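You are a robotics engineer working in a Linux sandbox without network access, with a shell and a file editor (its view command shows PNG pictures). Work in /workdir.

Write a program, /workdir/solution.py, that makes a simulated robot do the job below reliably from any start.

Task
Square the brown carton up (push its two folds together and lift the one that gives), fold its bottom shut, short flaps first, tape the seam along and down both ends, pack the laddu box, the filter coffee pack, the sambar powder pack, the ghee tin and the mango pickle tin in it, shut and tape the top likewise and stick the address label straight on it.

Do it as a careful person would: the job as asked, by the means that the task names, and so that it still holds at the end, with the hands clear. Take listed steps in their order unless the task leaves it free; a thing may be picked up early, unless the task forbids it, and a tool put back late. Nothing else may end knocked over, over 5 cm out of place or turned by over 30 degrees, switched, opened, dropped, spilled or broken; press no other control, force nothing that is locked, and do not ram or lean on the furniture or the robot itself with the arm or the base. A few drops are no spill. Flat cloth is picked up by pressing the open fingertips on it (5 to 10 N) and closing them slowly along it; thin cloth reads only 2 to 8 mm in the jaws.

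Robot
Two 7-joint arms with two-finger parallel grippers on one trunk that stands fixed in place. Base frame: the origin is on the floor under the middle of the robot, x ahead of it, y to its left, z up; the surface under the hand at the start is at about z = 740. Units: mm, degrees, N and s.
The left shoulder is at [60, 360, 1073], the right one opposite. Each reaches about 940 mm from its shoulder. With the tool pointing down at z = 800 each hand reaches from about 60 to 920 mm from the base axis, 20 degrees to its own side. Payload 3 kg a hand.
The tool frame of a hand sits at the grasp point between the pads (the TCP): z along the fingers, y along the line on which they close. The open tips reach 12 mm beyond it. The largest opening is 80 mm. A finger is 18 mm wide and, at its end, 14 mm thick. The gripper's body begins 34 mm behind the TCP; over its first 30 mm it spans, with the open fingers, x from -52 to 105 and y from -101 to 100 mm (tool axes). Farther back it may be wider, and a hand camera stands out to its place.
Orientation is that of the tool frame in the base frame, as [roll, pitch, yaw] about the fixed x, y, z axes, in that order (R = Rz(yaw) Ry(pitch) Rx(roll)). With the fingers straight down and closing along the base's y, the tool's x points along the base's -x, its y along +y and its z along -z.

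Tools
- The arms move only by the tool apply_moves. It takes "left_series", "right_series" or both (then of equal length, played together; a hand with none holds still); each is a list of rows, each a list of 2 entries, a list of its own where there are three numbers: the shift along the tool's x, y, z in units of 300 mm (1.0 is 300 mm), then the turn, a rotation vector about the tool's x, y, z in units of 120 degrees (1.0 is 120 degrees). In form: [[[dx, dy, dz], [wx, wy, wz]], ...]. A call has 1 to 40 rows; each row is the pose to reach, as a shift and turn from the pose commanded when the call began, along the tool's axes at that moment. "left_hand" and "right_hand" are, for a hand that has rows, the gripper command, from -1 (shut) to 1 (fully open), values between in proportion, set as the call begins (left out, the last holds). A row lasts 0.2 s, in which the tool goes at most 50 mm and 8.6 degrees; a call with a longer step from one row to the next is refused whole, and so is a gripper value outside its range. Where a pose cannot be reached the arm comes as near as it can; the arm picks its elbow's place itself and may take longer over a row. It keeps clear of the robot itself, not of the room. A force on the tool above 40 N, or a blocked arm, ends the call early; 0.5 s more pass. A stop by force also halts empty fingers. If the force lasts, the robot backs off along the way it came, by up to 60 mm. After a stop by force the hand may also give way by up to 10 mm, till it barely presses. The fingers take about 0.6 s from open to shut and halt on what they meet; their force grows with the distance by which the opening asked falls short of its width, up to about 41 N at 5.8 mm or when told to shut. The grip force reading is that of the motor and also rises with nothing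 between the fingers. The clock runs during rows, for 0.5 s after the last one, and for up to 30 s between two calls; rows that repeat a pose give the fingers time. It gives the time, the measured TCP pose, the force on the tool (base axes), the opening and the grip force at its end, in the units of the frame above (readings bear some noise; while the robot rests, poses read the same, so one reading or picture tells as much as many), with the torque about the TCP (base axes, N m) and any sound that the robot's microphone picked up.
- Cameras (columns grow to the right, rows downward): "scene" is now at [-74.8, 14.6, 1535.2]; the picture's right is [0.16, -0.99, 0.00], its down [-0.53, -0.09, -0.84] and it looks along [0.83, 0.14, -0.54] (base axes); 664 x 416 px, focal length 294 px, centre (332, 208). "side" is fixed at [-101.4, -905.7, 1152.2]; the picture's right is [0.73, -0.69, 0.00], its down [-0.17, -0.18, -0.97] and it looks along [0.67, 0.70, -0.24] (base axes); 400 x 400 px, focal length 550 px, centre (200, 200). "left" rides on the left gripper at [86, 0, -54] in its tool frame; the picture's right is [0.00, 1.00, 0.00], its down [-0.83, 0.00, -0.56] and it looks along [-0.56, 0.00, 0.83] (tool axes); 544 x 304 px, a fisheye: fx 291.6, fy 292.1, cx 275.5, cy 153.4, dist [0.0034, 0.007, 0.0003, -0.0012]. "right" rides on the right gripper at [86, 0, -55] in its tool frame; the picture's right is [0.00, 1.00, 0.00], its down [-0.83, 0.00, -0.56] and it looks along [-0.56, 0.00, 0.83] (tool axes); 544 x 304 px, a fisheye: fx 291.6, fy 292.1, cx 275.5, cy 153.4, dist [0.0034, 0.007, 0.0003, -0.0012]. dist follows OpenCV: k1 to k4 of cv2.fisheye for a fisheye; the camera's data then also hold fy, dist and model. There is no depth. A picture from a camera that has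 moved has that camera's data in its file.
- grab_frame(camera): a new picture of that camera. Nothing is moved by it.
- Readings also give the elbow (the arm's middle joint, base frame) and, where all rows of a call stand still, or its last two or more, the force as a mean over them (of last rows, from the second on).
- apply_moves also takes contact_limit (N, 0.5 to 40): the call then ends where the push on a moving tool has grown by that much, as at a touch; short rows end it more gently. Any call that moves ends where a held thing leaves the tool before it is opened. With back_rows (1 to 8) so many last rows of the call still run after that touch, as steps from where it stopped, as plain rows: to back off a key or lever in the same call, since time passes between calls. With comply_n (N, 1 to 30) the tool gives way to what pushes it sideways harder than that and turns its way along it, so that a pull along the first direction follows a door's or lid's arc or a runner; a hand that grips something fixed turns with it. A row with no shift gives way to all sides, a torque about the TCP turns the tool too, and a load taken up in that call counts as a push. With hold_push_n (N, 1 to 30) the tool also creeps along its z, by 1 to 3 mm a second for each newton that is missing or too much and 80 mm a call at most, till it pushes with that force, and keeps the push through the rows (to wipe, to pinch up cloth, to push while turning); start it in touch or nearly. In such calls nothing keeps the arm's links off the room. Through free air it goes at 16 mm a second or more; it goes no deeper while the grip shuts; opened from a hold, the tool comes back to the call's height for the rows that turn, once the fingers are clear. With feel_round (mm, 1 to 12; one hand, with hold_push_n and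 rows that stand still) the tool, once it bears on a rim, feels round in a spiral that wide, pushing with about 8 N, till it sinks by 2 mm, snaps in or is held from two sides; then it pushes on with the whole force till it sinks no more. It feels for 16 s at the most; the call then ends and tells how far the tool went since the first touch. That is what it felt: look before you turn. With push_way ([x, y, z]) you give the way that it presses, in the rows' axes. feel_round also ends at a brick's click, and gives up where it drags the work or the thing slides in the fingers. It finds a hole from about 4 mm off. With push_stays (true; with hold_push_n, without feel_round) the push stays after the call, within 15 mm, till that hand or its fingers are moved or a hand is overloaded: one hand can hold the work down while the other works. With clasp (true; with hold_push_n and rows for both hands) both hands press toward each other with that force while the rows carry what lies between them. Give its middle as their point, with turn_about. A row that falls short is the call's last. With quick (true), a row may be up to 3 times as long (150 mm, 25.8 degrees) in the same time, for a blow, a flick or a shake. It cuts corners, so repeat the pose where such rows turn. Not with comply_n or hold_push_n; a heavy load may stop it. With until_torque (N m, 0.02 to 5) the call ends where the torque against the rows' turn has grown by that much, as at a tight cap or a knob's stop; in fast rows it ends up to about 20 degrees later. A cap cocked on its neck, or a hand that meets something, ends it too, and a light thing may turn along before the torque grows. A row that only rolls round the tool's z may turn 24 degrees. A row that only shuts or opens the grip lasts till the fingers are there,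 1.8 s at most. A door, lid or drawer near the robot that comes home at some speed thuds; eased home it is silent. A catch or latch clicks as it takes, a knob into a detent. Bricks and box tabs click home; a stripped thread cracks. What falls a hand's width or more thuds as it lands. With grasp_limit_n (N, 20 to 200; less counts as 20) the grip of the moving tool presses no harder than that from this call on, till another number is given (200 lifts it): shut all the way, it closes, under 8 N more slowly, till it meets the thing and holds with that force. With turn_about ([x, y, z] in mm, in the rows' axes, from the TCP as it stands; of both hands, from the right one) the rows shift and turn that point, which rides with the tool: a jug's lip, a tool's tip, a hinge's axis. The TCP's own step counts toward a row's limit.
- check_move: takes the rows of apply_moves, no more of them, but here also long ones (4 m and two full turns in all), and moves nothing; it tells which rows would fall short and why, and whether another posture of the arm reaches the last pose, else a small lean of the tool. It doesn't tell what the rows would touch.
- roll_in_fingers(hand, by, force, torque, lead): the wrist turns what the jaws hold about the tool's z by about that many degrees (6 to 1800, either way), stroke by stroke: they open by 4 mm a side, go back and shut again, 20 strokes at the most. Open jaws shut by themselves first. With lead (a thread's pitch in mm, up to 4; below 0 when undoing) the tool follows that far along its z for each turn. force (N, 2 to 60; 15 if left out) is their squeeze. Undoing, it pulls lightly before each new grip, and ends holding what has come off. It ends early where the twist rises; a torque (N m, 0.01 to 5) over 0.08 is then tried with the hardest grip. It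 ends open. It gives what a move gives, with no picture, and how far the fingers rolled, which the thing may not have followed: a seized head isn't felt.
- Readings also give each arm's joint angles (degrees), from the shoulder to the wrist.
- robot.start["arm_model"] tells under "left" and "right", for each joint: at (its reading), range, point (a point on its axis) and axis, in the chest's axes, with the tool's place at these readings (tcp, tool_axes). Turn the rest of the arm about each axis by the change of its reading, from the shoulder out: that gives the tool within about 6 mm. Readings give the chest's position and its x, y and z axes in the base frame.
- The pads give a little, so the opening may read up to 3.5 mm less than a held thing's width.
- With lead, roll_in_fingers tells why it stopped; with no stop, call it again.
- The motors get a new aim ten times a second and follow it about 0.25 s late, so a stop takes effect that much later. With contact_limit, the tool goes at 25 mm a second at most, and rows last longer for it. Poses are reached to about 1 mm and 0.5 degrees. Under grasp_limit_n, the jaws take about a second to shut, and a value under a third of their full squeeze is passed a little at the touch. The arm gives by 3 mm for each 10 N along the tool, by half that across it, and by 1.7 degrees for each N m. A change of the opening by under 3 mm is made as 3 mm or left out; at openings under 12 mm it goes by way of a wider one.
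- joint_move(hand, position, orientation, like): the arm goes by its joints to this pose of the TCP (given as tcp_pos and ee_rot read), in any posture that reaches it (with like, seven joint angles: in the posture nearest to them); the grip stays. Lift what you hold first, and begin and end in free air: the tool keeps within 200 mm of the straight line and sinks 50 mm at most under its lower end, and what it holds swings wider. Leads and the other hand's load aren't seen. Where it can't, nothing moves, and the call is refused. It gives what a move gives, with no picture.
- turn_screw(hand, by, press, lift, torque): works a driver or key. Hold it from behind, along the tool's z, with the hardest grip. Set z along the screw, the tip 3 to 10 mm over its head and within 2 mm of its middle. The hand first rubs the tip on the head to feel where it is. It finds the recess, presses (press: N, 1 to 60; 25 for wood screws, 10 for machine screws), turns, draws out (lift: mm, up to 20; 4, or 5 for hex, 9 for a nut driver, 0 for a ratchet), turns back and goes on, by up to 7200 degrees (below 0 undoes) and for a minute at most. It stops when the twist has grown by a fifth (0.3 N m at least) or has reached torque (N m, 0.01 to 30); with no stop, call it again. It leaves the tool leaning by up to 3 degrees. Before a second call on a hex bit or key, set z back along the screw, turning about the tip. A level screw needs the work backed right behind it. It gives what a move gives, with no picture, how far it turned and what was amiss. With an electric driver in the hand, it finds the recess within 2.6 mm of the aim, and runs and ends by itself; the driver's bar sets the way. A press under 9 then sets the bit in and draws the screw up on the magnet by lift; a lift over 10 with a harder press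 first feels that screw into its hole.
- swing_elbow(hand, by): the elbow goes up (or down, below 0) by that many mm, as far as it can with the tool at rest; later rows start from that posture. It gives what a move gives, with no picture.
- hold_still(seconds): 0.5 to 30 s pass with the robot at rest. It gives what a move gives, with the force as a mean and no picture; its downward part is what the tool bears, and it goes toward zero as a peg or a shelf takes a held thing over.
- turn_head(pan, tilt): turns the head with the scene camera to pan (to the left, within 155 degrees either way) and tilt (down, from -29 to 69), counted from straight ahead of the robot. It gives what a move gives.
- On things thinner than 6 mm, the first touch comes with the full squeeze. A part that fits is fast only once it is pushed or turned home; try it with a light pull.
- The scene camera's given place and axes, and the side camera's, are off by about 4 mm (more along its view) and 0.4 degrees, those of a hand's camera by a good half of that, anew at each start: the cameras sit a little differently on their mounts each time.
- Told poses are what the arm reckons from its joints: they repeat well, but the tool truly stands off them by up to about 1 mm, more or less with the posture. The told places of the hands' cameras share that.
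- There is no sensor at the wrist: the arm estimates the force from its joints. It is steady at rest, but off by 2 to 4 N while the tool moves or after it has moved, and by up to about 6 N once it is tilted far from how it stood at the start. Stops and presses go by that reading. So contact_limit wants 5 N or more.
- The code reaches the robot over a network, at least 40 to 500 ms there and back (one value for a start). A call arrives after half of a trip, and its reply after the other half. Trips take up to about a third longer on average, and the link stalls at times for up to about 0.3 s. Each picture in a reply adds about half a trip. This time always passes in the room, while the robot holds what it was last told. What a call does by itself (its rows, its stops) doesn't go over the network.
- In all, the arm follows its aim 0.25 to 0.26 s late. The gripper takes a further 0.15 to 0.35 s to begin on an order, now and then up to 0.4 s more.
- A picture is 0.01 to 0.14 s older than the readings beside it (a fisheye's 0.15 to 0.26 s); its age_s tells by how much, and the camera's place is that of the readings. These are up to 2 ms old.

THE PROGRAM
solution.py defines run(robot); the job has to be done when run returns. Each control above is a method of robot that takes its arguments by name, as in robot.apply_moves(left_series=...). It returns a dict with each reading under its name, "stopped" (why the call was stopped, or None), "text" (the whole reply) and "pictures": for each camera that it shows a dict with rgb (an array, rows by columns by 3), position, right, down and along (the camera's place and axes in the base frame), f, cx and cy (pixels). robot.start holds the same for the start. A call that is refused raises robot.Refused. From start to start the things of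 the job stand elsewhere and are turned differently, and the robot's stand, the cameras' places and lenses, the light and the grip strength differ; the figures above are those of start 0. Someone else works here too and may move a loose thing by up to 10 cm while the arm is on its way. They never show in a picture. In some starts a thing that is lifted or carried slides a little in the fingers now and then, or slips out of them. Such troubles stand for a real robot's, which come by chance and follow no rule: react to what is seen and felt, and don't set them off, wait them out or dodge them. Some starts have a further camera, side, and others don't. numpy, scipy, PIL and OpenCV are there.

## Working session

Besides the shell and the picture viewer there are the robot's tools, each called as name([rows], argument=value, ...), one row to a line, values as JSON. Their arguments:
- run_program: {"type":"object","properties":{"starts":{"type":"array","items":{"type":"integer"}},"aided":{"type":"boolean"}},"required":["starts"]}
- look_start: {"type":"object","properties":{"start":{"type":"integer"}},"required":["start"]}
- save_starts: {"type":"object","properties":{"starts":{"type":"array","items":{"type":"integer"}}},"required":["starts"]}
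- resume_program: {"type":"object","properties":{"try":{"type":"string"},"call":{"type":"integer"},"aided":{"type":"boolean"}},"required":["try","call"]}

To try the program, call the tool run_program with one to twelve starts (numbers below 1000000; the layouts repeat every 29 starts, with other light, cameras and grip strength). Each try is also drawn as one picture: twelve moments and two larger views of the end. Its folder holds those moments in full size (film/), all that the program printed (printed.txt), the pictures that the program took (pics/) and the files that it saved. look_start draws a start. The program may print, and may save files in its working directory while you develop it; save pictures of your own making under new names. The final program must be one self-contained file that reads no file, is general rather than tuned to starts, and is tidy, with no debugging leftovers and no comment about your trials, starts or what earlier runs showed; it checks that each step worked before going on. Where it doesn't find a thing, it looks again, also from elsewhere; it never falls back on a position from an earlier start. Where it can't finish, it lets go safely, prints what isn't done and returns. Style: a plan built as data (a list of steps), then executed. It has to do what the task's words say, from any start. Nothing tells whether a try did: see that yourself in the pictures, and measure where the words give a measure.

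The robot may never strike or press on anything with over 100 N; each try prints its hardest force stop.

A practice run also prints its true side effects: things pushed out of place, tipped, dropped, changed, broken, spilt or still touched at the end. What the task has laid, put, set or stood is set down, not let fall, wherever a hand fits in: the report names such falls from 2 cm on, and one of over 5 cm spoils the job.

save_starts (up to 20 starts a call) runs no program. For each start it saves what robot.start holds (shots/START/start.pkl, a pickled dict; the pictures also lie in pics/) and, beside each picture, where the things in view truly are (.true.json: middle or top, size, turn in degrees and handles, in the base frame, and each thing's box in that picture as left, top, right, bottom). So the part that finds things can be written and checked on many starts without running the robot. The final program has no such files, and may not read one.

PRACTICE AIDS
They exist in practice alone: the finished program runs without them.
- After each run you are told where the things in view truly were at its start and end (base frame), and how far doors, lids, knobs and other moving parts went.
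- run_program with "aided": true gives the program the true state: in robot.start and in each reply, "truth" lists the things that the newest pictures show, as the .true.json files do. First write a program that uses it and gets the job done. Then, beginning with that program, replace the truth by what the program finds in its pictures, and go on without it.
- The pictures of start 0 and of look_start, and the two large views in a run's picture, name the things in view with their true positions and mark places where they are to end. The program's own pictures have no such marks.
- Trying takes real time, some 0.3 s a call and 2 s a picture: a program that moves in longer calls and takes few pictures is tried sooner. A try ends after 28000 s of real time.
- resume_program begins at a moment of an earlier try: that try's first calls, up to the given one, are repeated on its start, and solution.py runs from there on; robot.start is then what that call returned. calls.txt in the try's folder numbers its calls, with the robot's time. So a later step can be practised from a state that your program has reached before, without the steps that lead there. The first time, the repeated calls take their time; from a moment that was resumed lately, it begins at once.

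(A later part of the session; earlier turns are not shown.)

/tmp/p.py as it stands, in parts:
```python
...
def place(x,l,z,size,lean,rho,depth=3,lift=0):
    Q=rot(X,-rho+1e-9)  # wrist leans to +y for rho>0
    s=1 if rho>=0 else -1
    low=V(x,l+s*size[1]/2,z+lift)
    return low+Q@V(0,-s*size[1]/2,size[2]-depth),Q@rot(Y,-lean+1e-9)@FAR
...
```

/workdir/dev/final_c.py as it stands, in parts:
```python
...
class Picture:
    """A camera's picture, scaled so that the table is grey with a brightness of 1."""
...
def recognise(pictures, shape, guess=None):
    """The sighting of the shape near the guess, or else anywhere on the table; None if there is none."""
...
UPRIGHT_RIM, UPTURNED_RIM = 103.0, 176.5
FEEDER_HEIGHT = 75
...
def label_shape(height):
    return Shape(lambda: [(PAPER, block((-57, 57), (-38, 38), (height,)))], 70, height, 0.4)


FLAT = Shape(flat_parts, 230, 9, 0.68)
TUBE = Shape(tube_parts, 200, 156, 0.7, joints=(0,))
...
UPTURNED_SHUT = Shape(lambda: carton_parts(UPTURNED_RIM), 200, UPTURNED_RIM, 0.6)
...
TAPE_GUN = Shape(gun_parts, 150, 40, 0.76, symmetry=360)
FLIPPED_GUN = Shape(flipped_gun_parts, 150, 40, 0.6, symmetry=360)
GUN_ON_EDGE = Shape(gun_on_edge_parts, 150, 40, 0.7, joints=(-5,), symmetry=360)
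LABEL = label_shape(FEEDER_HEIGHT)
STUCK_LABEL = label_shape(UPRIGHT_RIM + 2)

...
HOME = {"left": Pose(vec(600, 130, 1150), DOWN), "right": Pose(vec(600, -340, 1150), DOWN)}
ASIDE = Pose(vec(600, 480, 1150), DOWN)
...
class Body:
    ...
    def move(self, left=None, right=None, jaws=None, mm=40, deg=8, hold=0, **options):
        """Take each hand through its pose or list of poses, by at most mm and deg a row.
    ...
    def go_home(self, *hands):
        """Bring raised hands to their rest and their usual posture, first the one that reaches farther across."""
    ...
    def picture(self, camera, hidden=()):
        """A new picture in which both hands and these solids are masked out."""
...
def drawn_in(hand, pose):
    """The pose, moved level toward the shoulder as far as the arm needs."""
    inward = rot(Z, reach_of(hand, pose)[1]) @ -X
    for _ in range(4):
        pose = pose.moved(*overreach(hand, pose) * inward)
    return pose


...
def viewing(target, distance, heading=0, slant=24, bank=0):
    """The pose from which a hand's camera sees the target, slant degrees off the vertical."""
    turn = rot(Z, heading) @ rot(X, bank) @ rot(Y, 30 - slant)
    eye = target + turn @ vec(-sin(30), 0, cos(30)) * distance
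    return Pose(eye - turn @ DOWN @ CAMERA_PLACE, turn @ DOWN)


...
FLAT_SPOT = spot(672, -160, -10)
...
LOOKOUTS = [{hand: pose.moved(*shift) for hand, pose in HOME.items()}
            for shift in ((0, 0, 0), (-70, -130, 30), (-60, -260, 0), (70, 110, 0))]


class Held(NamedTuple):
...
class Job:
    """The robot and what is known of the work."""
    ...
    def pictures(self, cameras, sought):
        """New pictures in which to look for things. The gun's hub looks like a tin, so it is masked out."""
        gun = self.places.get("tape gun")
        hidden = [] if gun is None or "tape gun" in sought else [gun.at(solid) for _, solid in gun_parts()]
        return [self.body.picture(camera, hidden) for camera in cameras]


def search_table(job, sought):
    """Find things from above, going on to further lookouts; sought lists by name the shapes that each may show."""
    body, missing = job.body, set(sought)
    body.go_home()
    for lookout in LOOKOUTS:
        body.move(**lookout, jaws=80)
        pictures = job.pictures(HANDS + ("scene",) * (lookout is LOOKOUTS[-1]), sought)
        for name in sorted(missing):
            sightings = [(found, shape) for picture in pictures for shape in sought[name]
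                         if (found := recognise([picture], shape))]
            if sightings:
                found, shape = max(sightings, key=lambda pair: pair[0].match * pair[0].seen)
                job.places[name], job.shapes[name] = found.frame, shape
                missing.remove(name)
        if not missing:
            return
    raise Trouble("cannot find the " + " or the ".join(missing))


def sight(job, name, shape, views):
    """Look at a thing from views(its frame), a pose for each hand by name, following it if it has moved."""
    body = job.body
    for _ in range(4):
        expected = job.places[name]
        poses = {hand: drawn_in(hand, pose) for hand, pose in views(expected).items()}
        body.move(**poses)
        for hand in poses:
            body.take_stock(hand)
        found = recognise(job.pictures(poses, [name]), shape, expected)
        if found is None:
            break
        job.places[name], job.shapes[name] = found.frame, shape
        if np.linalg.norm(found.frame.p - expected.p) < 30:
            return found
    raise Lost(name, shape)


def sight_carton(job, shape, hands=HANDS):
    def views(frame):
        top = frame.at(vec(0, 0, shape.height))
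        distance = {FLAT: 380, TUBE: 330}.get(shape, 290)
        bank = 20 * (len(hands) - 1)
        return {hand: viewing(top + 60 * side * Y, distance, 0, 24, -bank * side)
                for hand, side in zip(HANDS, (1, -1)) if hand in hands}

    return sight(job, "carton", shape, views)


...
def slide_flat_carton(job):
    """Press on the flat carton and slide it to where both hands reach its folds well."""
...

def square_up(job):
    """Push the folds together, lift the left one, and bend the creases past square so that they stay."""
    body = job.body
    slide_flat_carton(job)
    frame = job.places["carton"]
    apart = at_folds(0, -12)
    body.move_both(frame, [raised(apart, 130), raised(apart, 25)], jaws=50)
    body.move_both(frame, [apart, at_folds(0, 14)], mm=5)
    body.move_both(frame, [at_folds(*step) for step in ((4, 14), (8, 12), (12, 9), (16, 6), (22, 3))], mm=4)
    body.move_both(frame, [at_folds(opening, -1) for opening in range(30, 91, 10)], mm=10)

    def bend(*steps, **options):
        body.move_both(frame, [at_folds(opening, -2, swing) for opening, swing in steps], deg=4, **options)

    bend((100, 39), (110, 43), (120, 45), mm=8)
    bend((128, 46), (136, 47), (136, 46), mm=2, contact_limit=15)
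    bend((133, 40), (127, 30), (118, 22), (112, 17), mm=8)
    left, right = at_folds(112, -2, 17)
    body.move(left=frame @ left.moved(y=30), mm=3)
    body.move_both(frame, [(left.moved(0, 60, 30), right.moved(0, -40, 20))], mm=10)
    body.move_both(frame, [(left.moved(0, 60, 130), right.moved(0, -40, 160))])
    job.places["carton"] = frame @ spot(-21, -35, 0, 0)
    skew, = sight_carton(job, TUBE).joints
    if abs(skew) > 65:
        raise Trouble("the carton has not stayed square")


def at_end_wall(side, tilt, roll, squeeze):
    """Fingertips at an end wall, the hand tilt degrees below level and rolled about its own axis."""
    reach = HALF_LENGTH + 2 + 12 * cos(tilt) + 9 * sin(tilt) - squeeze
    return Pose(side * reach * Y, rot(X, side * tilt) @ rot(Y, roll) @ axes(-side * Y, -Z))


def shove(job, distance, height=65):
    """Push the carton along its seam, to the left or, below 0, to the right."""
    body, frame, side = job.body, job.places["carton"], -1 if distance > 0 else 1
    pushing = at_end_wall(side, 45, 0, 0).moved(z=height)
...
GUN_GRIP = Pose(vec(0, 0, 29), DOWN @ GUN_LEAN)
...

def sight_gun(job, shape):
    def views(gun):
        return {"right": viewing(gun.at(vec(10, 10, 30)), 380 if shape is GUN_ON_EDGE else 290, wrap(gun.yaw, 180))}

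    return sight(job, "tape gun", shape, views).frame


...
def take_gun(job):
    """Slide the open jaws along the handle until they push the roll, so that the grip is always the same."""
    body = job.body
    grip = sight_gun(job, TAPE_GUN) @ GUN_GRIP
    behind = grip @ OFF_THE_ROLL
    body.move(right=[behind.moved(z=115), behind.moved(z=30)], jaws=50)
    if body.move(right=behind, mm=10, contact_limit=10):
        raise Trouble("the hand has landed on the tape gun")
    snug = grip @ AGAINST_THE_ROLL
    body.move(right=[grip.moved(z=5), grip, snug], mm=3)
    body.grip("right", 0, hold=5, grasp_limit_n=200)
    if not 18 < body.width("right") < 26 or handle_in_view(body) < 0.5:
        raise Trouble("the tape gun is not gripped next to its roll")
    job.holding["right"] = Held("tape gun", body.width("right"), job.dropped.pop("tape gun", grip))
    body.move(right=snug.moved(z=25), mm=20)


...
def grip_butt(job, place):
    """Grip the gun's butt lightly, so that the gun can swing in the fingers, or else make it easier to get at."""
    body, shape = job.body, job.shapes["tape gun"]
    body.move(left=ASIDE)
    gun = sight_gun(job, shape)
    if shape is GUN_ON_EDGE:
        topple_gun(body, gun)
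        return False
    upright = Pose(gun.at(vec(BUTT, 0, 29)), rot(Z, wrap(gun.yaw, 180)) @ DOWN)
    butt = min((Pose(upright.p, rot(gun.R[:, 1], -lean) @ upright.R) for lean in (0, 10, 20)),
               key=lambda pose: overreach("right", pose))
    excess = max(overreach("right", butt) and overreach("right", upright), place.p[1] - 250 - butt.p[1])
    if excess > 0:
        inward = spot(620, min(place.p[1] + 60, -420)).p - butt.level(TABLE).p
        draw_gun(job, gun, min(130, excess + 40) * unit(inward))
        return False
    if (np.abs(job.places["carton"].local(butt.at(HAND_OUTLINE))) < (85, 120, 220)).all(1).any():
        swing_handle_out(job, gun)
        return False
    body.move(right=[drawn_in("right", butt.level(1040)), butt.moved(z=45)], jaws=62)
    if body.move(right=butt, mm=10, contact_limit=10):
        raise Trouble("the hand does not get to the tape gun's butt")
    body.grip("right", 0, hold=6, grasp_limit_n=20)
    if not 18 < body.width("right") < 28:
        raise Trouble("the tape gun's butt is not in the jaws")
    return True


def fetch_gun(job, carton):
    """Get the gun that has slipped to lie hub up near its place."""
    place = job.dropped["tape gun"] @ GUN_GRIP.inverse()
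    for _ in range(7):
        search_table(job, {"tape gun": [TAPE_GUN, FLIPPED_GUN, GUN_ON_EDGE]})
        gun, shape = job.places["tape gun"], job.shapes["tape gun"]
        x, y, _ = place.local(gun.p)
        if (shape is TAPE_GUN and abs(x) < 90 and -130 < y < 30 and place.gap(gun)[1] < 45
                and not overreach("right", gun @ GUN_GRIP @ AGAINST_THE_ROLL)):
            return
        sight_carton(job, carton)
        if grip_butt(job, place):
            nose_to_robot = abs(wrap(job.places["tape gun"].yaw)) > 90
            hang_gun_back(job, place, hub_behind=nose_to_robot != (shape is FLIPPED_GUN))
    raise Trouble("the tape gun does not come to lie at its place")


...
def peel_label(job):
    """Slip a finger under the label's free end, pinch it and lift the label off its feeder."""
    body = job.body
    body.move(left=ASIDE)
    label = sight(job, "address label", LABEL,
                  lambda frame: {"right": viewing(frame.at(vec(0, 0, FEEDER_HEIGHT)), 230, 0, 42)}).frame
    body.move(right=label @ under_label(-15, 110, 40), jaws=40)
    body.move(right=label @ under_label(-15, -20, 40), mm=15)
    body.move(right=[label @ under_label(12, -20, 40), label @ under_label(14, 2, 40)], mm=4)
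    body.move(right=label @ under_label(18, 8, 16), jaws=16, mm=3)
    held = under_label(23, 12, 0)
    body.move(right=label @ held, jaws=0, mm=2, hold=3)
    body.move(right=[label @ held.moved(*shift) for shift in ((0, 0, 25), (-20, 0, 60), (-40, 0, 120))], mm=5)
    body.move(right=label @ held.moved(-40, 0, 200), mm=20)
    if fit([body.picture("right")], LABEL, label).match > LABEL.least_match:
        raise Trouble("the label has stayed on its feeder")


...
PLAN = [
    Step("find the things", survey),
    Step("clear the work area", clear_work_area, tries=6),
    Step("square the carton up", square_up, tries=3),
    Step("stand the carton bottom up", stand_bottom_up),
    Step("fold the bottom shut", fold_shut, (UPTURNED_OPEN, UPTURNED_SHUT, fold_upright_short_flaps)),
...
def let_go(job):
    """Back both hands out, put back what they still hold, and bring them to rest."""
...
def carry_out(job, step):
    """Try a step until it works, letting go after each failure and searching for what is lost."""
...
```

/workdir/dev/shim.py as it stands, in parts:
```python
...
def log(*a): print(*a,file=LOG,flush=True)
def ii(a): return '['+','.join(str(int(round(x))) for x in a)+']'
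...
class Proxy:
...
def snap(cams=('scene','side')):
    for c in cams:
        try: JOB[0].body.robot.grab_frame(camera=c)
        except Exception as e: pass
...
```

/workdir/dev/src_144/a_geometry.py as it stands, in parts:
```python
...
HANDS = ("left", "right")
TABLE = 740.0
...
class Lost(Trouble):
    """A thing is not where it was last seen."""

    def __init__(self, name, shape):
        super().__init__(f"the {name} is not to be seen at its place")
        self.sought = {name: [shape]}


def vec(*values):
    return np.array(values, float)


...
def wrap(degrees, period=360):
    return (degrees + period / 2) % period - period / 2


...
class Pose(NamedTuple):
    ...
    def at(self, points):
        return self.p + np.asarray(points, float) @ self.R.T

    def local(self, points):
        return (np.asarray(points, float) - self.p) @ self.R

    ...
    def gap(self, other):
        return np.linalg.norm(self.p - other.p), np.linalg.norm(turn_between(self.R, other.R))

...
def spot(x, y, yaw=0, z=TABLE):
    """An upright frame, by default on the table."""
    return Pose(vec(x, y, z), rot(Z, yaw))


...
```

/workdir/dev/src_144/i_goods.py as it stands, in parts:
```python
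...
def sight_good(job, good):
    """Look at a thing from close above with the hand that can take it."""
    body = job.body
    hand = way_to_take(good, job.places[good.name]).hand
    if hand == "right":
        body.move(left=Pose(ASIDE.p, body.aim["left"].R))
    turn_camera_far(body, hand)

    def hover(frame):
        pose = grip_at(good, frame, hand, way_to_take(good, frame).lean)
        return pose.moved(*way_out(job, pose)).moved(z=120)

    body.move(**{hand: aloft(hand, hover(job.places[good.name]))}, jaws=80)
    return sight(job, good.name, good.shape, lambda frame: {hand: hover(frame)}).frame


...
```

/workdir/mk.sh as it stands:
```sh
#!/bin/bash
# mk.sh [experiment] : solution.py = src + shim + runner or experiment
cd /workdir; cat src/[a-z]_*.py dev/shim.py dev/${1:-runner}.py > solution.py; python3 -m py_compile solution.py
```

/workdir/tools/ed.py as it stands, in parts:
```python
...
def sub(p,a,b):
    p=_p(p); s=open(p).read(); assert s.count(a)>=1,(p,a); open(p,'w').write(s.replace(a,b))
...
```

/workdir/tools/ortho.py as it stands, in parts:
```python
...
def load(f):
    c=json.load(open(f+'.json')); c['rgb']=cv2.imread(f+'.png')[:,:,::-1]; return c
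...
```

```bash
cd /workdir; cat tools/ed.py; cat > /tmp/e1.py <<'E'
exec(open('/workdir/tools/ed.py').read())
sub('a_geometry','''    def __init__(self, name, shape):
        super().__init__(f"the {name} is not to be seen at its place")
        self.sought = {name: [shape]}''','''    def __init__(self, name, shapes):
        super().__init__(f"the {name} is not to be seen at its place")
        self.sought = {name: shapes}''')
sub('e_looking','''            for shift in ((0, 0, 0), (-70, -130, 30), (-60, -260, 0), (70, 110, 0))]
''','''            for shift in ((0, 0, 0), (-70, -130, 30), (-60, -260, 0), (70, 110, 0))]
LOOKOUTS.append({"left": HOME["left"], "right": drawn_in("right", viewing(vec(810, -500, TABLE), 420, -90))})
''')
sub('e_looking','''        return [self.body.picture(camera, hidden) for camera in cameras]
''','''        return [self.body.picture(camera, hidden) for camera in cameras]

    def make_out(self, name, shapes, groups, guess=None):
        """The best sighting of a thing, in any of its shapes and any of these groups of pictures, if there is one."""
        sightings = [(found, shape) for pictures in groups for shape in shapes
                     if (found := recognise(pictures, shape, guess))]
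        if not sightings:
            return None
        found, shape = max(sightings, key=lambda pair: pair[0].match * pair[0].seen)
        self.places[name], self.shapes[name] = found.frame, shape
        return found
''')
sub('e_looking','''    body, missing = job.body, set(sought)
    body.go_home()
    for lookout in LOOKOUTS:
        body.move(**lookout, jaws=80)
        pictures = job.pictures(HANDS + ("scene",) * (lookout is LOOKOUTS[-1]), sought)
        for name in sorted(missing):
            sightings = [(found, shape) for picture in pictures for shape in sought[name]
                         if (found := recognise([picture], shape))]
            if sightings:
                found, shape = max(sightings, key=lambda pair: pair[0].match * pair[0].seen)
                job.places[name], job.shapes[name] = found.frame, shape
                missing.remove(name)
        if not missing:
''','''    body, missing = job.body, sorted(sought)
    body.go_home()
    for index, lookout in enumerate(LOOKOUTS):
        body.move(**lookout, jaws=80)
        singly = [[picture] for picture in job.pictures(HANDS + ("scene",) * (index > 2), sought)]
        missing = [name for name in missing if not job.make_out(name, sought[name], singly)]
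        if not missing:
''')
sub('e_looking','''def sight(job, name, shape, views):''','''def sight(job, name, shapes, views):''')
sub('e_looking','''        found = recognise(job.pictures(poses, [name]), shape, expected)
        if found is None:
            break
        job.places[name], job.shapes[name] = found.frame, shape
''','''        found = job.make_out(name, shapes, [job.pictures(poses, [name])], expected)
        if found is None:
            break
''')
sub('e_looking','raise Lost(name, shape)','raise Lost(name, shapes)')
sub('e_looking','sight(job, "carton", shape, views)','sight(job, "carton", [shape], views)')
sub('i_goods','sight(job, good.name, good.shape, lambda','sight(job, good.name, [good.shape], lambda')
sub('j_label','sight(job, "address label", LABEL,','sight(job, "address label", [LABEL],')
sub('h_tape','''def sight_gun(job, shape):
    def views(gun):
        return {"right": viewing(gun.at(vec(10, 10, 30)), 380 if shape is GUN_ON_EDGE else 290, wrap(gun.yaw, 180))}

    return sight(job, "tape gun", shape, views).frame
''','''def sight_gun(job, shapes):
    def views(gun):
        distance = 380 if job.shapes["tape gun"] is GUN_ON_EDGE else 290
        return {"right": viewing(gun.at(vec(10, 10, 30)), distance, wrap(gun.yaw, 180))}

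    return sight(job, "tape gun", shapes, views).frame
''')
sub('h_tape','sight_gun(job, TAPE_GUN) @','sight_gun(job, [TAPE_GUN]) @')
sub('h_tape','''    body, shape = job.body, job.shapes["tape gun"]
    body.move(left=ASIDE)
    gun = sight_gun(job, shape)
    if shape is GUN_ON_EDGE:
''','''    body = job.body
    body.move(left=ASIDE)
    gun = sight_gun(job, FALLEN_GUN)
    if job.shapes["tape gun"] is GUN_ON_EDGE:
''')
sub('h_tape','''        search_table(job, {"tape gun": [TAPE_GUN, FLIPPED_GUN, GUN_ON_EDGE]})
        gun, shape = job.places["tape gun"], job.shapes["tape gun"]
        x, y, _ = place.local(gun.p)
        if (shape is TAPE_GUN and abs(x) < 90 and -130 < y < 30 and place.gap(gun)[1] < 45
''','''        search_table(job, {"tape gun": FALLEN_GUN})
        gun = job.places["tape gun"]
        x, y, _ = place.local(gun.p)
        if (job.shapes["tape gun"] is TAPE_GUN and abs(x) < 90 and -130 < y < 30 and place.gap(gun)[1] < 45
''')
sub('h_tape','nose_to_robot != (shape is FLIPPED_GUN))','nose_to_robot != (job.shapes["tape gun"] is FLIPPED_GUN))')
sub('c_things','''LABEL = label_shape(FEEDER_HEIGHT)
''','''FALLEN_GUN = [TAPE_GUN, FLIPPED_GUN, GUN_ON_EDGE]
LABEL = label_shape(FEEDER_HEIGHT)
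''')
sub('f_carton','''def square_up(job):
    """Push the folds together, lift the left one, and bend the creases past square so that they stay."""
    body = job.body
    slide_flat_carton(job)
    frame = job.places["carton"]
''','''def open_out(job):
    """Push the folds together, lift the left one, and bend the creases past square so that they stay."""
    body, frame = job.body, job.places["carton"]
''')
sub('f_carton','''    job.places["carton"] = frame @ spot(-21, -35, 0, 0)
    skew, = sight_carton(job, TUBE).joints
    if abs(skew) > 65:
''','''    job.places["carton"] = frame @ spot(-21, -35, 0, 0)


def square_up(job):
    """After a mishap the carton may lie flat or stand square already, so both are looked for."""
    try:
        if job.shapes["carton"] is FLAT:
            slide_flat_carton(job)
            open_out(job)
        skew, = sight_carton(job, TUBE).joints
    except Trouble as trouble:
        trouble.sought = {"carton": [FLAT, TUBE]}
        raise
    if abs(skew) > 65:
''')
E
python3 /tmp/e1.py; grep -n "Lost(" src/*.py; grep -n 'shapes\[' src/*.py; sed -n 15,31p src/a_geometry.py; cat src/i_goods.py
```

```text
import glob
def _p(p): return '/workdir/'+p if '/' in p else glob.glob(f'/workdir/src/{p}*')[0]
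def sub(p,a,b):
    p=_p(p); s=open(p).read(); assert s.count(a)>=1,(p,a); open(p,'w').write(s.replace(a,b))
def between(p,a,b,new):
    p=_p(p); s=open(p).read(); i=s.index(a); j=s.index(b,i) if b else len(s); open(p,'w').write(s[:i]+new+s[j:])
src/a_geometry.py:24:class Lost(Trouble):
src/e_looking.py:76:    raise Lost(name, shapes)
src/e_looking.py:45:        self.places[name], self.shapes[name] = found.frame, shape
src/f_carton.py:74:        if job.shapes["carton"] is FLAT:
src/h_tape.py:36:        distance = 380 if job.shapes["tape gun"] is GUN_ON_EDGE else 290
src/h_tape.py:164:    drag_by_top(job.body, "right", gun.at(ROLL_TOPS[job.shapes["tape gun"]]), shift)
src/h_tape.py:172:    if job.shapes["tape gun"] is GUN_ON_EDGE:
src/h_tape.py:202:        if (job.shapes["tape gun"] is TAPE_GUN and abs(x) < 90 and -130 < y < 30 and place.gap(gun)[1] < 45
src/h_tape.py:208:            hang_gun_back(job, place, hub_behind=nose_to_robot != (job.shapes["tape gun"] is FLIPPED_GUN))
src/i_goods.py:52:        if job.shapes["carton"] is not UPRIGHT_SPREAD or not np.any((x < 85) & (y < 165) | (x < 132) & (y < 118)):
X, Y, Z = np.eye(3)
HANDS = ("left", "right")
TABLE = 740.0


class Trouble(Exception):
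    """A step did not do what it should."""


class Lost(Trouble):
    """A thing is not where it was last seen."""

    def __init__(self, name, shapes):
        super().__init__(f"the {name} is not to be seen at its place")
        self.sought = {name: shapes}



# --------------------------------------------------------------------- goods

OVER_PARKING = Pose(vec(650, 230, 1080), rot(Y, -20) @ CAMERA_FAR)
BITE = 3
STRETCH = 14  # how far beyond its easy reach an arm still gets
LANES = ((FLAT_SPOT, 48, 225), (FLAT_SPOT, 140, 200), (WORK_SPOT, 70, 245))  # frame, half width, extent to the left


class Way(NamedTuple):
    """A way to take a thing: the hand, its lean, and its pose in the base frame."""
    hand: str
    lean: float
    pose: Pose


def grip_on(good, lean):
    """The hand's pose in the frame of a thing that it holds by its top."""
    return Pose(vec(0, 0, good.size[2] - BITE), rot(Y, -lean) @ CAMERA_FAR)


def grip_at(good, frame, hand, lean):
    """The hand's pose on a thing, turned as far as its shape or the wrist's range asks."""
    heading = reach_of(hand, frame)[1]
    turn = 5 if good.round else max(-16, wrap(frame.yaw - heading - 55, 180) + 55)
    return spot(*frame.p[:2], heading + turn) @ grip_on(good, lean)


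def way_to_take(good, frame):
    """The first way that reaches the thing: with the left hand and the lean for packing it, if that will do."""
    ways = [Way(hand, lean, grip_at(good, frame, hand, lean)) for hand in HANDS for lean in range(good.lean, 46, 5)]
    return min(ways, key=lambda way: overreach(way.hand, way.pose))


def is_in_reach(good, frame):
    return not overreach("left", grip_at(good, frame, "left", good.lean))


def is_handy(good, frame):
    """Whether the thing stands clear of the work, where the left hand can take it to pack it."""
    outline = frame.at(good.shape.parts()[0][1])
    in_the_way = any(abs(x) < half_width and y < extent
                     for lane, half_width, extent in LANES for x, y, _ in lane.local(outline))
    return not in_the_way and WORK_SPOT.local(frame.p)[1] > 270 and is_in_reach(good, frame)


def way_out(job, pose):
    """The shift to the left that takes a hand's pose clear of the carton's spread flaps."""
    floor = job.places["carton"]
    for distance in range(0, 250, 10):
        x, y, _ = np.abs(floor.local(pose.at(HAND_OUTLINE)) + distance * Y).T
        if job.shapes["carton"] is not UPRIGHT_SPREAD or not np.any((x < 85) & (y < 165) | (x < 132) & (y < 118)):
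            break
    return distance * floor.R[:, 1]


def sight_good(job, good):
    """Look at a thing from close above with the hand that can take it."""
    body = job.body
    hand = way_to_take(good, job.places[good.name]).hand
    if hand == "right":
        body.move(left=Pose(ASIDE.p, body.aim["left"].R))
    turn_camera_far(body, hand)

    def hover(frame):
        pose = grip_at(good, frame, hand, way_to_take(good, frame).lean)
        return pose.moved(*way_out(job, pose)).moved(z=120)

    body.move(**{hand: aloft(hand, hover(job.places[good.name]))}, jaws=80)
    return sight(job, good.name, [good.shape], lambda frame: {hand: hover(frame)}).frame


def drag_from_carton(job, good, shift):
    """Reach under the flap with the hand's narrow side, and drag a thing out by its far edge, so that it cannot tip."""
    body, away = job.body, unit(shift)
    edge = job.places[good.name].at(good.size[2] * Z) - (good.size[1] / 2 - 2) * away
    turn = leaning_out("left", Pose(edge, job.places["carton"].R @ rot(X, -20) @ rot(Z, -90) @ DOWN)).R
    pressing = touching(turn, 0, edge, Z)
    outside = pressing.moved(*shift).moved(z=20)
    body.move(left=[aloft("left", outside), outside], jaws=14)
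    body.move(left=pressing.moved(z=20), mm=12)
    body.drag("left", pressing, shift + 25 * away)
    job.places[good.name] = job.places[good.name].moved(*shift + 20 * away)


def get_at(job, good):
    """Sight a thing, and drag it while the open hand cannot get round it."""
    body = job.body
    for _ in range(4):
        frame = sight_good(job, good)
        hand, _, pose = way_to_take(good, frame)
        top, shift = frame.at(good.size[2] * Z), way_out(job, pose)
        if shift.any():
            drag_from_carton(job, good, shift)
        elif overreach(hand, pose) > STRETCH:
            drag_by_top(body, hand, top, (overreach(hand, pose) + 25) * unit((SHOULDER[hand] - top) * (1, 1, 0)))
        elif good.name in job.missed:
            job.missed.remove(good.name)
            pressing = touching(pose.R, 0, top, Z)
            shifts = [distance * pose.R[:, 1] for distance in (28, -28, 0)]
            body.move(**{hand: pressing.moved(z=20)}, jaws=14)
            body.drag(hand, pressing, *[shift + way_out(job, pose.moved(*shift)) for shift in shifts])
        else:
            return
    raise Trouble(f"the hand cannot get at the {good.name}")


def take(job, good):
    """Grip the thing that has just been sighted; tells the way."""
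    body, frame = job.body, job.places[good.name]
    hand, _, pose = way = way_to_take(good, frame)
    job.missed.add(good.name)
    body.move(**{hand: [pose.moved(z=60), pose.moved(z=25)]}, jaws=good.size[1] + 22)
    if body.move(**{hand: pose}, mm=10, contact_limit=8):
        raise Trouble(f"the fingers do not get round the {good.name}")
    body.grip(hand, 0, hold=6, grasp_limit_n=20)
    if not -5 < body.width(hand) - good.size[1] < 2:
        raise Trouble(f"the {good.name} is not square in the jaws")
    gripped = fit([body.picture(hand)], good.shape, frame, 60, 0.5)
    note('gripped', frame.local(gripped.frame.p), round(gripped.match, 2), round(gripped.seen, 2))
    if gripped.match < 0.5 or np.linalg.norm(gripped.frame.p - frame.p) > 11:
        raise Trouble(f"the {good.name} is not gripped by its middle")
    job.missed.remove(good.name)
    job.dropped.pop(good.name, None)
    job.holding[hand] = Held(good.name, body.width(hand), pose)
    return way


def set_down(job, hand, pose):
    """Lower the held thing to a pose, or until it touches, let go and rise."""
    body = job.body
    body.move(**{hand: [aloft(hand, pose), drawn_in(hand, pose.moved(z=130)), pose.moved(z=50)]}, mm=25)
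    body.move(**{hand: pose}, mm=6, contact_limit=6)
    body.grip(hand, job.holding.pop(hand).width + 11)
    body.move(**{hand: [pose.moved(z=60), drawn_in(hand, pose.moved(z=130)), aloft(hand, pose)]}, mm=20)


def carry(job, hand, pose):
    origin = job.holding[hand].origin
    job.body.move(**{hand: [origin.moved(z=60), aloft(hand, origin)]}, mm=25)
    set_down(job, hand, pose)


def free_place(job, good):
    """The nearest bare patch of table on which the thing would be handy."""
    body, frame = job.body, job.places[good.name]
    hand, lean, _ = way_to_take(good, frame)
    turn_camera_far(body, "left")
    body.move(left=[body.aim["left"].level(1000), OVER_PARKING], jaws=80)
    view = Overhead(body.picture("left"), vec(680, 230, TABLE), 280, 4.0)
    _, saturation, value = cv2.split(cv2.medianBlur(view.hsv, 3))
    bare = (view.seen & (saturation < 0.2) & (value > 0.45) & (value < 1.5)).astype(np.uint8)
    bare |= cv2.dilate(view.outline([frame.at(good.shape.parts()[0][1])]), np.ones((7, 7))) & view.seen
    for finger_room in (64, 52):
        footprint = np.ones((round((good.size[1] + finger_room) / view.step), round((good.size[0] + 28) / view.step)))
        points = view.points[cv2.erode(bare, footprint, borderValue=0) > 0]
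        for point in sorted(points, key=lambda point: np.linalg.norm(point - frame.p)):
            place = spot(*point[:2], -12)
            if (540 < reach_of("left", place)[0] < 785 and is_handy(good, place.moved(y=-12))
                    and not overreach(hand, grip_at(good, place, hand, lean))):
                return place
    raise Trouble(f"there is no free place for the {good.name}")


def park(job, good):
    """Move a thing that is in the way, or too far off to be packed, to a handy place."""
    place = free_place(job, good)
    get_at(job, good)
    hand, lean, _ = take(job, good)
    carry(job, hand, grip_at(good, place, hand, lean))
    job.places[good.name] = place
    if hand == "right":
        job.body.go_home("right")
    get_at(job, good)


def clear_work_area(job):
    awkward = [good for good in GOODS if not is_handy(good, job.places[good.name])]
    for good in sorted(awkward, key=lambda good: way_to_take(good, job.places[good.name]).hand == "left"):
        park(job, good)
    if awkward:
        job.body.move(left=job.body.aim["left"].level(1000))
        job.body.go_home()


def lies_packed(job, good, floor):
    """Whether the left camera sees the thing's top at its place in the carton."""
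    length, width, height = good.size
    top = block(np.linspace(-0.3, 0.3, 9) * length, np.linspace(-0.3, 0.3, 9) * width, (height,)) + good.place
    colours, seen = job.body.picture("left").sample(floor.at(top)[None])
    share = good.colour._replace(saturation=0.3, white=0).share(cv2.cvtColor(colours, cv2.COLOR_RGB2HSV))
    return seen.any() and share[seen].mean() > 0.35


def fell_into_place(job, good):
    body = job.body
    floor = sight_carton(job, UPRIGHT_SPREAD).frame.moved(z=9)
    body.move(right=HOME["right"].moved(y=-80))
    turn_camera_far(body, "left")
    body.move(left=aloft("left", packing(good._replace(slant=0), floor, good.lean)), jaws=80)
    return lies_packed(job, good, floor)


def packing(good, floor, lean):
    """The hand's pose that lets the thing go at its place in the carton."""
    low_edge = vec(0, np.sign(good.slant) * good.size[1] / 2, 0)
    turn = rot(X, -good.slant)
    return floor @ Pose(vec(*good.place) + good.lift * Z + low_edge - turn @ low_edge, turn) @ grip_on(good, lean)


def is_pushed_off(job, good):
    return overreach("left", packing(good, job.places["carton"].moved(z=9), good.lean)) > STRETCH


def pack(job, good):
    body = job.body
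    if job.dropped.pop(good.name, None) and fell_into_place(job, good):
        return
    if is_pushed_off(job, good):
        draw_carton(job, WORK_SPOT.moved(y=5))
    get_at(job, good)
    if not is_in_reach(good, job.places[good.name]):
        park(job, good)
    hand, lean, _ = take(job, good)
    floor = sight_carton(job, UPRIGHT_SPREAD, ["right"]).frame.moved(z=9)
    body.move(right=HOME["right"].moved(y=-80))
    if is_pushed_off(job, good):
        raise Trouble("the carton has been pushed out of reach")
    carry(job, hand, packing(good, floor, lean))
    body.grip(hand, 80)
    if not lies_packed(job, good, floor):
        raise Trouble(f"the {good.name} is not at its place in the carton")
```

```bash
cd /workdir; cat > dev/exp2079.py <<'E'
def run(robot):
    job=Job(Proxy(robot)); JOB[0]=job; body=job.body
    if CFG['case']==2079 and robot.start['clock']<100:
        body.grey.update(right=Picture(raw_('/workdir/runs/148_start2079/pics/005_right')).grey,left=Picture(raw_('/workdir/runs/148_start2079/pics/004_left')).grey)
        job.places.update({'carton':FLAT_SPOT,'tape gun':spot(744,-496,10)}); job.shapes.update({'carton':FLAT,'tape gun':TAPE_GUN})
        let_go(job)
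        log('RESULT',carry_out(job,PLAN[2]),carry_out(job,PLAN[3]))
    else:
        body.grey.update(right=Picture(raw_('/workdir/runs/148_start2074/pics/005_right')).grey,left=Picture(raw_('/workdir/runs/148_start2074/pics/004_left')).grey)
        home=recognise([Picture(raw_('/workdir/runs/148_start2074/pics/005_right'))],TAPE_GUN).frame; log(ii(home.p),home.yaw)
        job.places.update({'carton':spot(653,-225,-4),'tape gun':home,'address label':spot(920,-310,0)}); job.shapes.update({'carton':UPTURNED_SHUT,'tape gun':TAPE_GUN})
        job.dropped['tape gun']=home@GUN_GRIP; job.taped.add(UPTURNED_RIM)
        log('RESULT',carry_out(job,PLAN[5]._replace(tries=4)))
    snap()
def raw_(f):
    c=json.load(open(f+'.json')); c['rgb']=cv2.imread(f+'.png')[:,:,::-1]; return c
E
ls runs/148_start2079/pics | head -20 | tr '\n' ' '; ls runs/148_start2074/pics | head -20 | tr '\n' ' '; echo '{"case":2079}' > dev/cfg.json; ./mk.sh exp2079
```

```text
000_left.json 000_left.png 000_right.json 000_right.png 000_scene.json 000_scene.png 000_side.json 000_side.png 004_left.json 004_left.png 005_right.json 005_right.png 011_left.json 011_left.png 012_right.json 012_right.png 015_left.json 015_left.png 016_right.json 016_right.png 000_left.json 000_left.png 000_right.json 000_right.png 000_scene.json 000_scene.png 000_side.json 000_side.png 004_left.json 004_left.png 005_right.json 005_right.png 010_left.json 010_left.png 011_right.json 011_right.png 014_left.json 014_left.png 015_right.json 015_right.png 
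```

resume_program(try="148_start2074", call=197, aided=true)

```text
start 2074: the program ran to its end; ended at 616 s after 78 calls; force stops 1, the hardest at 40 N; side effects: none; picture: runs/151_start2074/film.png
truly, at the start (base frame, mm): brown carton middle [715.0, -65.0, 742.0], turned -90.0 degrees; laddu box middle [630.0, 240.0, 757.0], turned 2.0 degrees; brown carton inside top [670.0, -65.0, 818.0], turned -90.0 degrees; filter coffee pack middle [630.0, 130.0, 758.0], turned 2.0 degrees; sambar powder pack middle [775.0, 240.0, 755.0], turned 2.0 degrees; ghee tin middle [755.0, 135.0, 760.0], turned -90.0 degrees; mango pickle tin middle [850.0, 135.0, 760.0], turned -90.0 degrees; address label middle [920.0, -310.0, 815.0], turned -90.0 degrees; brown carton back bottom flap middle [626.0, -215.0, 751.0], turned to 0.0 degrees (shut 90.0, open 0.0); brown carton right bottom flap middle [630.0, -250.0, 744.0], turned to -0.0 degrees (shut 90.0, open 0.0); brown carton front bottom flap middle [626.0, -65.0, 742.0], turned to 0.0 degrees (shut 90.0, open 0.0); brown carton back wall middle [715.0, -215.0, 751.0], turned to 178.0 degrees (shut 90.0, open 0.0); brown carton left bottom flap middle [630.0, -30.0, 748.0], turned to 0.0 degrees (shut 90.0, open 0.0); brown carton right wall middle [715.0, -251.0, 744.0], turned to 2.0 degrees (shut 90.0, open 0.0); brown carton left wall middle [715.0, -30.0, 748.0], turned to 2.0 degrees (shut 90.0, open 0.0); brown carton back top flap middle [804.0, -215.0, 751.0], turned to 0.0 degrees (shut 90.0, open 0.0)
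truly, at the end (base frame, mm): brown carton middle [583.0, -218.0, 866.0], turned -95.0 degrees; laddu box middle [630.0, 240.0, 757.0], turned 2.0 degrees; brown carton inside top [660.0, -225.0, 911.0], turned -95.0 degrees; filter coffee pack middle [630.0, 130.0, 758.0], turned 2.0 degrees; sambar powder pack middle [775.0, 240.0, 755.0], turned 2.0 degrees; ghee tin middle [755.0, 135.0, 760.0], turned -90.0 degrees; mango pickle tin middle [850.0, 135.0, 760.0], turned -90.0 degrees; address label middle [920.0, -310.0, 815.0], turned -90.0 degrees; brown carton right bottom flap middle [653.0, -299.0, 913.0], turned to 90.0 degrees (shut 90.0, open 0.0); brown carton front bottom flap middle [621.0, -221.0, 917.0], turned to 90.3 degrees (shut 90.0, open 0.0); brown carton back bottom flap middle [698.0, -230.0, 917.0], turned to 90.3 degrees (shut 90.0, open 0.0); brown carton right wall middle [650.0, -337.0, 866.0], turned to 89.4 degrees (shut 90.0, open 0.0); brown carton left bottom flap middle [666.0, -152.0, 913.0], turned to 90.0 degrees (shut 90.0, open 0.0); brown carton back wall middle [736.0, -234.0, 866.0], turned to 90.6 degrees (shut 90.0, open 0.0); brown carton left wall middle [670.0, -114.0, 866.0], turned to 89.4 degrees (shut 90.0, open 0.0); brown carton right top flap middle [649.0, -337.0, 782.0], turned to 0.0 degrees (shut 90.0, open 0.0)
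truly, parts that move: brown carton back bottom flap turns from 90 (shut) to 0 (open) degrees: 0 at the start, 0 to 90.3 on the way, 90.3 at the end; brown carton right bottom flap turns from 90 (shut) to 0 (open) degrees: -0 at the start, -0.1 to 136.9 on the way, 90 at the end; brown carton front bottom flap turns from 90 (shut) to 0 (open) degrees: 0 at the start, 0 to 90.3 on the way, 90.3 at the end; brown carton back wall turns from 90 (shut) to 0 (open) degrees: 178 at the start, 45 to 178 on the way, 90.6 at the end; brown carton left bottom flap turns from 90 (shut) to 0 (open) degrees: 0 at the start, 0 to 138.3 on the way, 90 at the end; brown carton right wall turns from 90 (shut) to 0 (open) degrees: 2 at the start, 2 to 135 on the way, 89.4 at the end; brown carton left wall turns from 90 (shut) to 0 (open) degrees: 2 at the start, 2 to 135 on the way, 89.4 at the end; brown carton back top flap turns from 90 (shut) to 0 (open) degrees: 0 at the start, -0.3 to 4.5 on the way, 4.3 at the end
Trouble in 'tape the bottom': the hand does not get beside the tape gun
Trouble in 'tape the bottom': the hand does not get beside the tape gun
Trouble in 'tape the bottom': the hand does not get beside the tape gun
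Trouble in 'tape the bottom': the hand does not get beside the tape gun
```

resume_program(try="148_start2079", call=28, aided=true)

```text
start 2079: the program ran to its end; ended at 132 s after 42 calls; force stops 1, the hardest at 40 N; side effects: none; picture: runs/152_start2079/film.png
truly, at the start (base frame, mm): brown carton middle [715.0, -65.0, 742.0], turned -90.0 degrees; laddu box middle [630.0, 240.0, 757.0], turned 2.0 degrees; brown carton inside top [670.0, -65.0, 818.0], turned -90.0 degrees; filter coffee pack middle [630.0, 130.0, 758.0], turned 2.0 degrees; sambar powder pack middle [775.0, 240.0, 755.0], turned 2.0 degrees; ghee tin middle [755.0, 135.0, 760.0], turned -90.0 degrees; mango pickle tin middle [850.0, 135.0, 760.0], turned -90.0 degrees; address label middle [920.0, -310.0, 815.0], turned -90.0 degrees; brown carton back bottom flap middle [626.0, -215.0, 751.0], turned to 0.0 degrees (shut 90.0, open 0.0); brown carton back wall middle [715.0, -215.0, 751.0], turned to 178.0 degrees (shut 90.0, open 0.0); brown carton front bottom flap middle [626.0, -65.0, 742.0], turned to 0.0 degrees (shut 90.0, open 0.0); brown carton left bottom flap middle [630.0, -30.0, 748.0], turned to 0.0 degrees (shut 90.0, open 0.0); brown carton left wall middle [715.0, -30.0, 748.0], turned to 2.0 degrees (shut 90.0, open 0.0); brown carton back top flap middle [804.0, -215.0, 751.0], turned to 0.0 degrees (shut 90.0, open 0.0); red tape gun middle [744.0, -496.0, 769.0], turned 10.0 degrees; brown carton front top flap middle [804.0, -65.0, 742.0], turned to 0.0 degrees (shut 90.0, open 0.0)
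truly, at the end (base frame, mm): brown carton middle [581.0, -177.0, 866.0], turned -94.0 degrees; laddu box middle [630.0, 240.0, 757.0], turned 2.0 degrees; brown carton inside top [658.0, -183.0, 911.0], turned -94.0 degrees; filter coffee pack middle [630.0, 130.0, 758.0], turned 2.0 degrees; sambar powder pack middle [775.0, 240.0, 755.0], turned 2.0 degrees; ghee tin middle [755.0, 135.0, 760.0], turned -90.0 degrees; mango pickle tin middle [850.0, 135.0, 760.0], turned -90.0 degrees; address label middle [920.0, -310.0, 815.0], turned -90.0 degrees; brown carton right bottom flap middle [649.0, -293.0, 951.0], turned to 1.2 degrees (shut 90.0, open 0.0); brown carton left bottom flap middle [667.0, -71.0, 951.0], turned to 0.4 degrees (shut 90.0, open 0.0); brown carton front bottom flap middle [581.0, -177.0, 955.0], turned to 0.0 degrees (shut 90.0, open 0.0); brown carton back bottom flap middle [734.0, -187.0, 955.0], turned to 0.5 degrees (shut 90.0, open 0.0); brown carton right wall middle [649.0, -294.0, 866.0], turned to 90.6 degrees (shut 90.0, open 0.0); brown carton left wall middle [667.0, -71.0, 866.0], turned to 90.6 degrees (shut 90.0, open 0.0); brown carton back wall middle [735.0, -187.0, 866.0], turned to 89.4 degrees (shut 90.0, open 0.0); brown carton right top flap middle [649.0, -294.0, 782.0], turned to 0.0 degrees (shut 90.0, open 0.0)
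truly, parts that move: brown carton back bottom flap turns from 90 (shut) to 0 (open) degrees: 0 at the start, 0 to 0.5 on the way, 0.5 at the end; brown carton back wall turns from 90 (shut) to 0 (open) degrees: 178 at the start, 64.6 to 178 on the way, 89.4 at the end; brown carton front bottom flap turns from 90 (shut) to 0 (open) degrees: 0 at the start, 0 to 0 on the way, 0 at the end; brown carton left bottom flap turns from 90 (shut) to 0 (open) degrees: 0 at the start, 0 to 0.4 on the way, 0.4 at the end; brown carton left wall turns from 90 (shut) to 0 (open) degrees: 2 at the start, 2 to 115.4 on the way, 90.6 at the end; brown carton back top flap turns from 90 (shut) to 0 (open) degrees: 0 at the start, 0 to 0 on the way, 0 at the end; brown carton front top flap turns from 90 (shut) to 0 (open) degrees: 0 at the start, 0 to 0 on the way, 0 at the end; brown carton right wall turns from 90 (shut) to 0 (open) degrees: 115.4 at the start, 87.4 to 115.4 on the way, 90.6 at the end
Trouble in 'square the carton up': the carton is not to be seen at its place
```

```bash
cd /workdir; head -40 runs/151_start2074/log.txt | cut -c1-220; tail -12 runs/152_start2079/log.txt | cut -c1-200; ls runs/151_start2074/*.png
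```

```text
[715,-521,740] 9.672053378756202
#1 Jr [2,-4,0,111,0,72,2] 
#2 Jl [16,5,8,101,-1,74,24] 
#3 L[600,130,1150] w79.9 R[600,-339,1150] w79.9 | C[577,-218,866]-6  
#6 L[615,-96,1106] R[615,-354,1106] | C[577,-218,866]-6  
   see UPTURNED_SHUT [652,-228] -5.4  m0.94 s1.00 err[-1.4 -2.4] 0.6 
#9 L[600,479,1150] | C[577,-218,866]-6  
#10 R[827,-500,972] | C[577,-218,866]-6  
   see TAPE_GUN NONE [('[1130,-287]', 0.0, np.float64(0.0)), ('[806,-449]', 0.45, np.float64(1.0))]
   see FLIPPED_GUN NONE [('[893,-435]', 0.18, np.float64(1.0)), ('[840,-458]', 0.41, np.float64(1.0))]
   see GUN_ON_EDGE [830,-438] -110.8 [-24] m0.85 s0.87 err[ 352.1 -192.4] 75.2 
#12 R[748,-482,891] w0.0 g16 | C[577,-218,866]-6  
#13 R[752,-484,835] e[5,-1,15]/1 q[2,40,-12,111,6,-1,11] | C[580,-218,866]-6 btf=3 stopped in row 7 (right hand): the arm was blocked (forearm on something outside); the com the right forearm leant on something, up to 45
!! Trouble in 'tape the bottom': the hand does not get beside the tape gun
#14 L[600,480,1150] w79.9 | C[580,-218,866]-6 btf=3  the right forearm leant on something, up to 6 N hardest press of base, trunk or arm so far: 44 N
#15 L[600,480,1150] | C[580,-218,866]-6 btf=3  the right forearm leant on something, up to 6 N hardest press of base, trunk or arm so far: 44 N
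#16 R[753,-484,834] w13.9 | C[581,-218,866]-6 btf=4  the right forearm leant on something, up to 7 N hardest press of base, trunk or arm so far: 44 N
#17 R[753,-484,1048] | C[580,-218,866]-6   the right forearm leant on something, up to 7 N hardest press of base, trunk or arm so far: 44 N
#18 Jr [0,-4,2,112,0,72,2] 
#19 Jl [16,5,8,101,-1,75,24] 
#20 Jl [16,5,8,101,-1,75,24] 
#21 Jr [0,-4,2,111,0,72,2] 
#22 L[600,130,1150] w79.9 R[600,-340,1150] w79.9 | C[580,-218,866]-6   hardest press of base, trunk or arm so far: 44 N
#25 L[614,-100,1106] R[614,-358,1106] | C[580,-218,866]-6   hardest press of base, trunk or arm so far: 44 N
   see UPTURNED_SHUT [655,-228] -5.3  m0.94 s1.00 err[-1.7 -2.4] 0.7 
#28 L[600,481,1151] | C[580,-218,866]-6   hardest press of base, trunk or arm so far: 44 N
#29 R[827,-500,972] | C[580,-218,866]-6   hardest press of base, trunk or arm so far: 44 N
   see TAPE_GUN NONE [('[1120,-269]', 0.0, np.float64(0.0)), ('[801,-450]', 0.45, np.float64(1.0))]
   see FLIPPED_GUN NONE [('[886,-429]', 0.19, np.float64(1.0)), ('[839,-459]', 0.41, np.float64(1.0))]
   see GUN_ON_EDGE [830,-437] -110.7 [-24] m0.86 s0.88 err[ 348.4 -191.7] 75.3 
#31 R[746,-481,890] w0.0 g16 | C[580,-218,866]-6   hardest press of base, trunk or arm so far: 44 N
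#32 R[752,-483,836] e[5,-1,16]/1 q[3,40,-12,112,6,-2,10] | C[582,-218,866]-6 btf=3 stopped in row 7 (right hand): the arm was blocked (forearm on something outside); the com the right forearm leant on something, up to 44
!! Trouble in 'tape the bottom': the hand does not get beside the tape gun
#33 L[600,480,1150] w79.9 | C[582,-218,866]-6 btf=3  the right forearm leant on something, up to 6 N hardest press of base, trunk or arm so far: 44 N
#34 L[600,480,1150] | C[582,-218,866]-6 btf=3  the right forearm leant on something, up to 6 N hardest press of base, trunk or arm so far: 44 N
#35 R[752,-483,835] w13.9 | C[583,-218,866]-6 btf=4  the right forearm leant on something, up to 7 N hardest press of base, trunk or arm so far: 44 N
#36 R[753,-483,1049] | C[580,-218,866]-6   the right forearm leant on something, up to 7 N hardest press of base, trunk or arm so far: 44 N
#37 Jr [3,-4,0,111,0,72,2] 
#38 Jl [16,5,7,101,-1,74,23] 
#39 Jl [16,5,7,101,-1,74,24] 
#29 L[646,-93,867] e[5,10,0]/1 F[1,18,-1] R[600,-341,867] e[-1,-9,0]/1 F[-4,-19,3] | C[647,-216,742]-11 lw=88 
#30 L[717,-60,946] e[3,9,-2]/0 F[0,16,-4] R[698,-312,947] e[0,-10,-1]/1 F[-4,-17,2] | C[731,-184,821]-5 lw=88 
#31 L[718,-60,946] e[4,10,-2]/0 F[1,15,-5] R[698,-311,948] e[0,-9,0]/1 F[-4,-17,4] | C[583,-177,924]-5  
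#32 L[717,-60,894] e[3,9,-2]/0 F[2,16,-4] R[698,-311,896] e[0,-10,0]/1 F[-6,-16,4] | C[582,-178,872]-4  
#33 L[717,-62,890] e[4,8,5]/1 F[1,15,8] R[698,-313,888] e[0,-12,2]/1 F[-4,-20,8] | C[582,-179,866]-5  
#34 L[715,-45,886] F[0,0,-4] R[696,-326,886] | C[581,-177,866]-4  
#35 L[720,32,1099] R[691,-403,1099] | C[581,-177,866]-4  
#36 Jl [15,4,9,101,0,74,24] 
#37 Jr [7,-4,-5,111,0,72,2] 
#38 L[620,-53,1182] R[620,-311,1181] | C[581,-177,866]-4  
   see UPTURNED_OPEN [657,-185] -4.8  m0.68 s1.00 err[-0.5 -2.3] -0.8 
RESULT True True
runs/151_start2074/film.png
runs/151_start2074/p004_left.png
runs/151_start2074/p005_right.png
runs/151_start2074/p007_left.png
runs/151_start2074/p008_right.png
runs/151_start2074/p011_right.png
runs/151_start2074/p023_left.png
runs/151_start2074/p024_right.png
runs/151_start2074/p026_left.png
runs/151_start2074/p027_right.png
runs/151_start2074/p030_right.png
runs/151_start2074/p042_left.png
runs/151_start2074/p043_right.png
runs/151_start2074/p045_left.png
runs/151_start2074/p046_right.png
runs/151_start2074/p049_right.png
runs/151_start2074/p061_left.png
runs/151_start2074/p062_right.png
runs/151_start2074/p064_left.png
runs/151_start2074/p065_right.png
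runs/151_start2074/p068_right.png
runs/151_start2074/p077_scene.png
runs/151_start2074/p078_side.png
```

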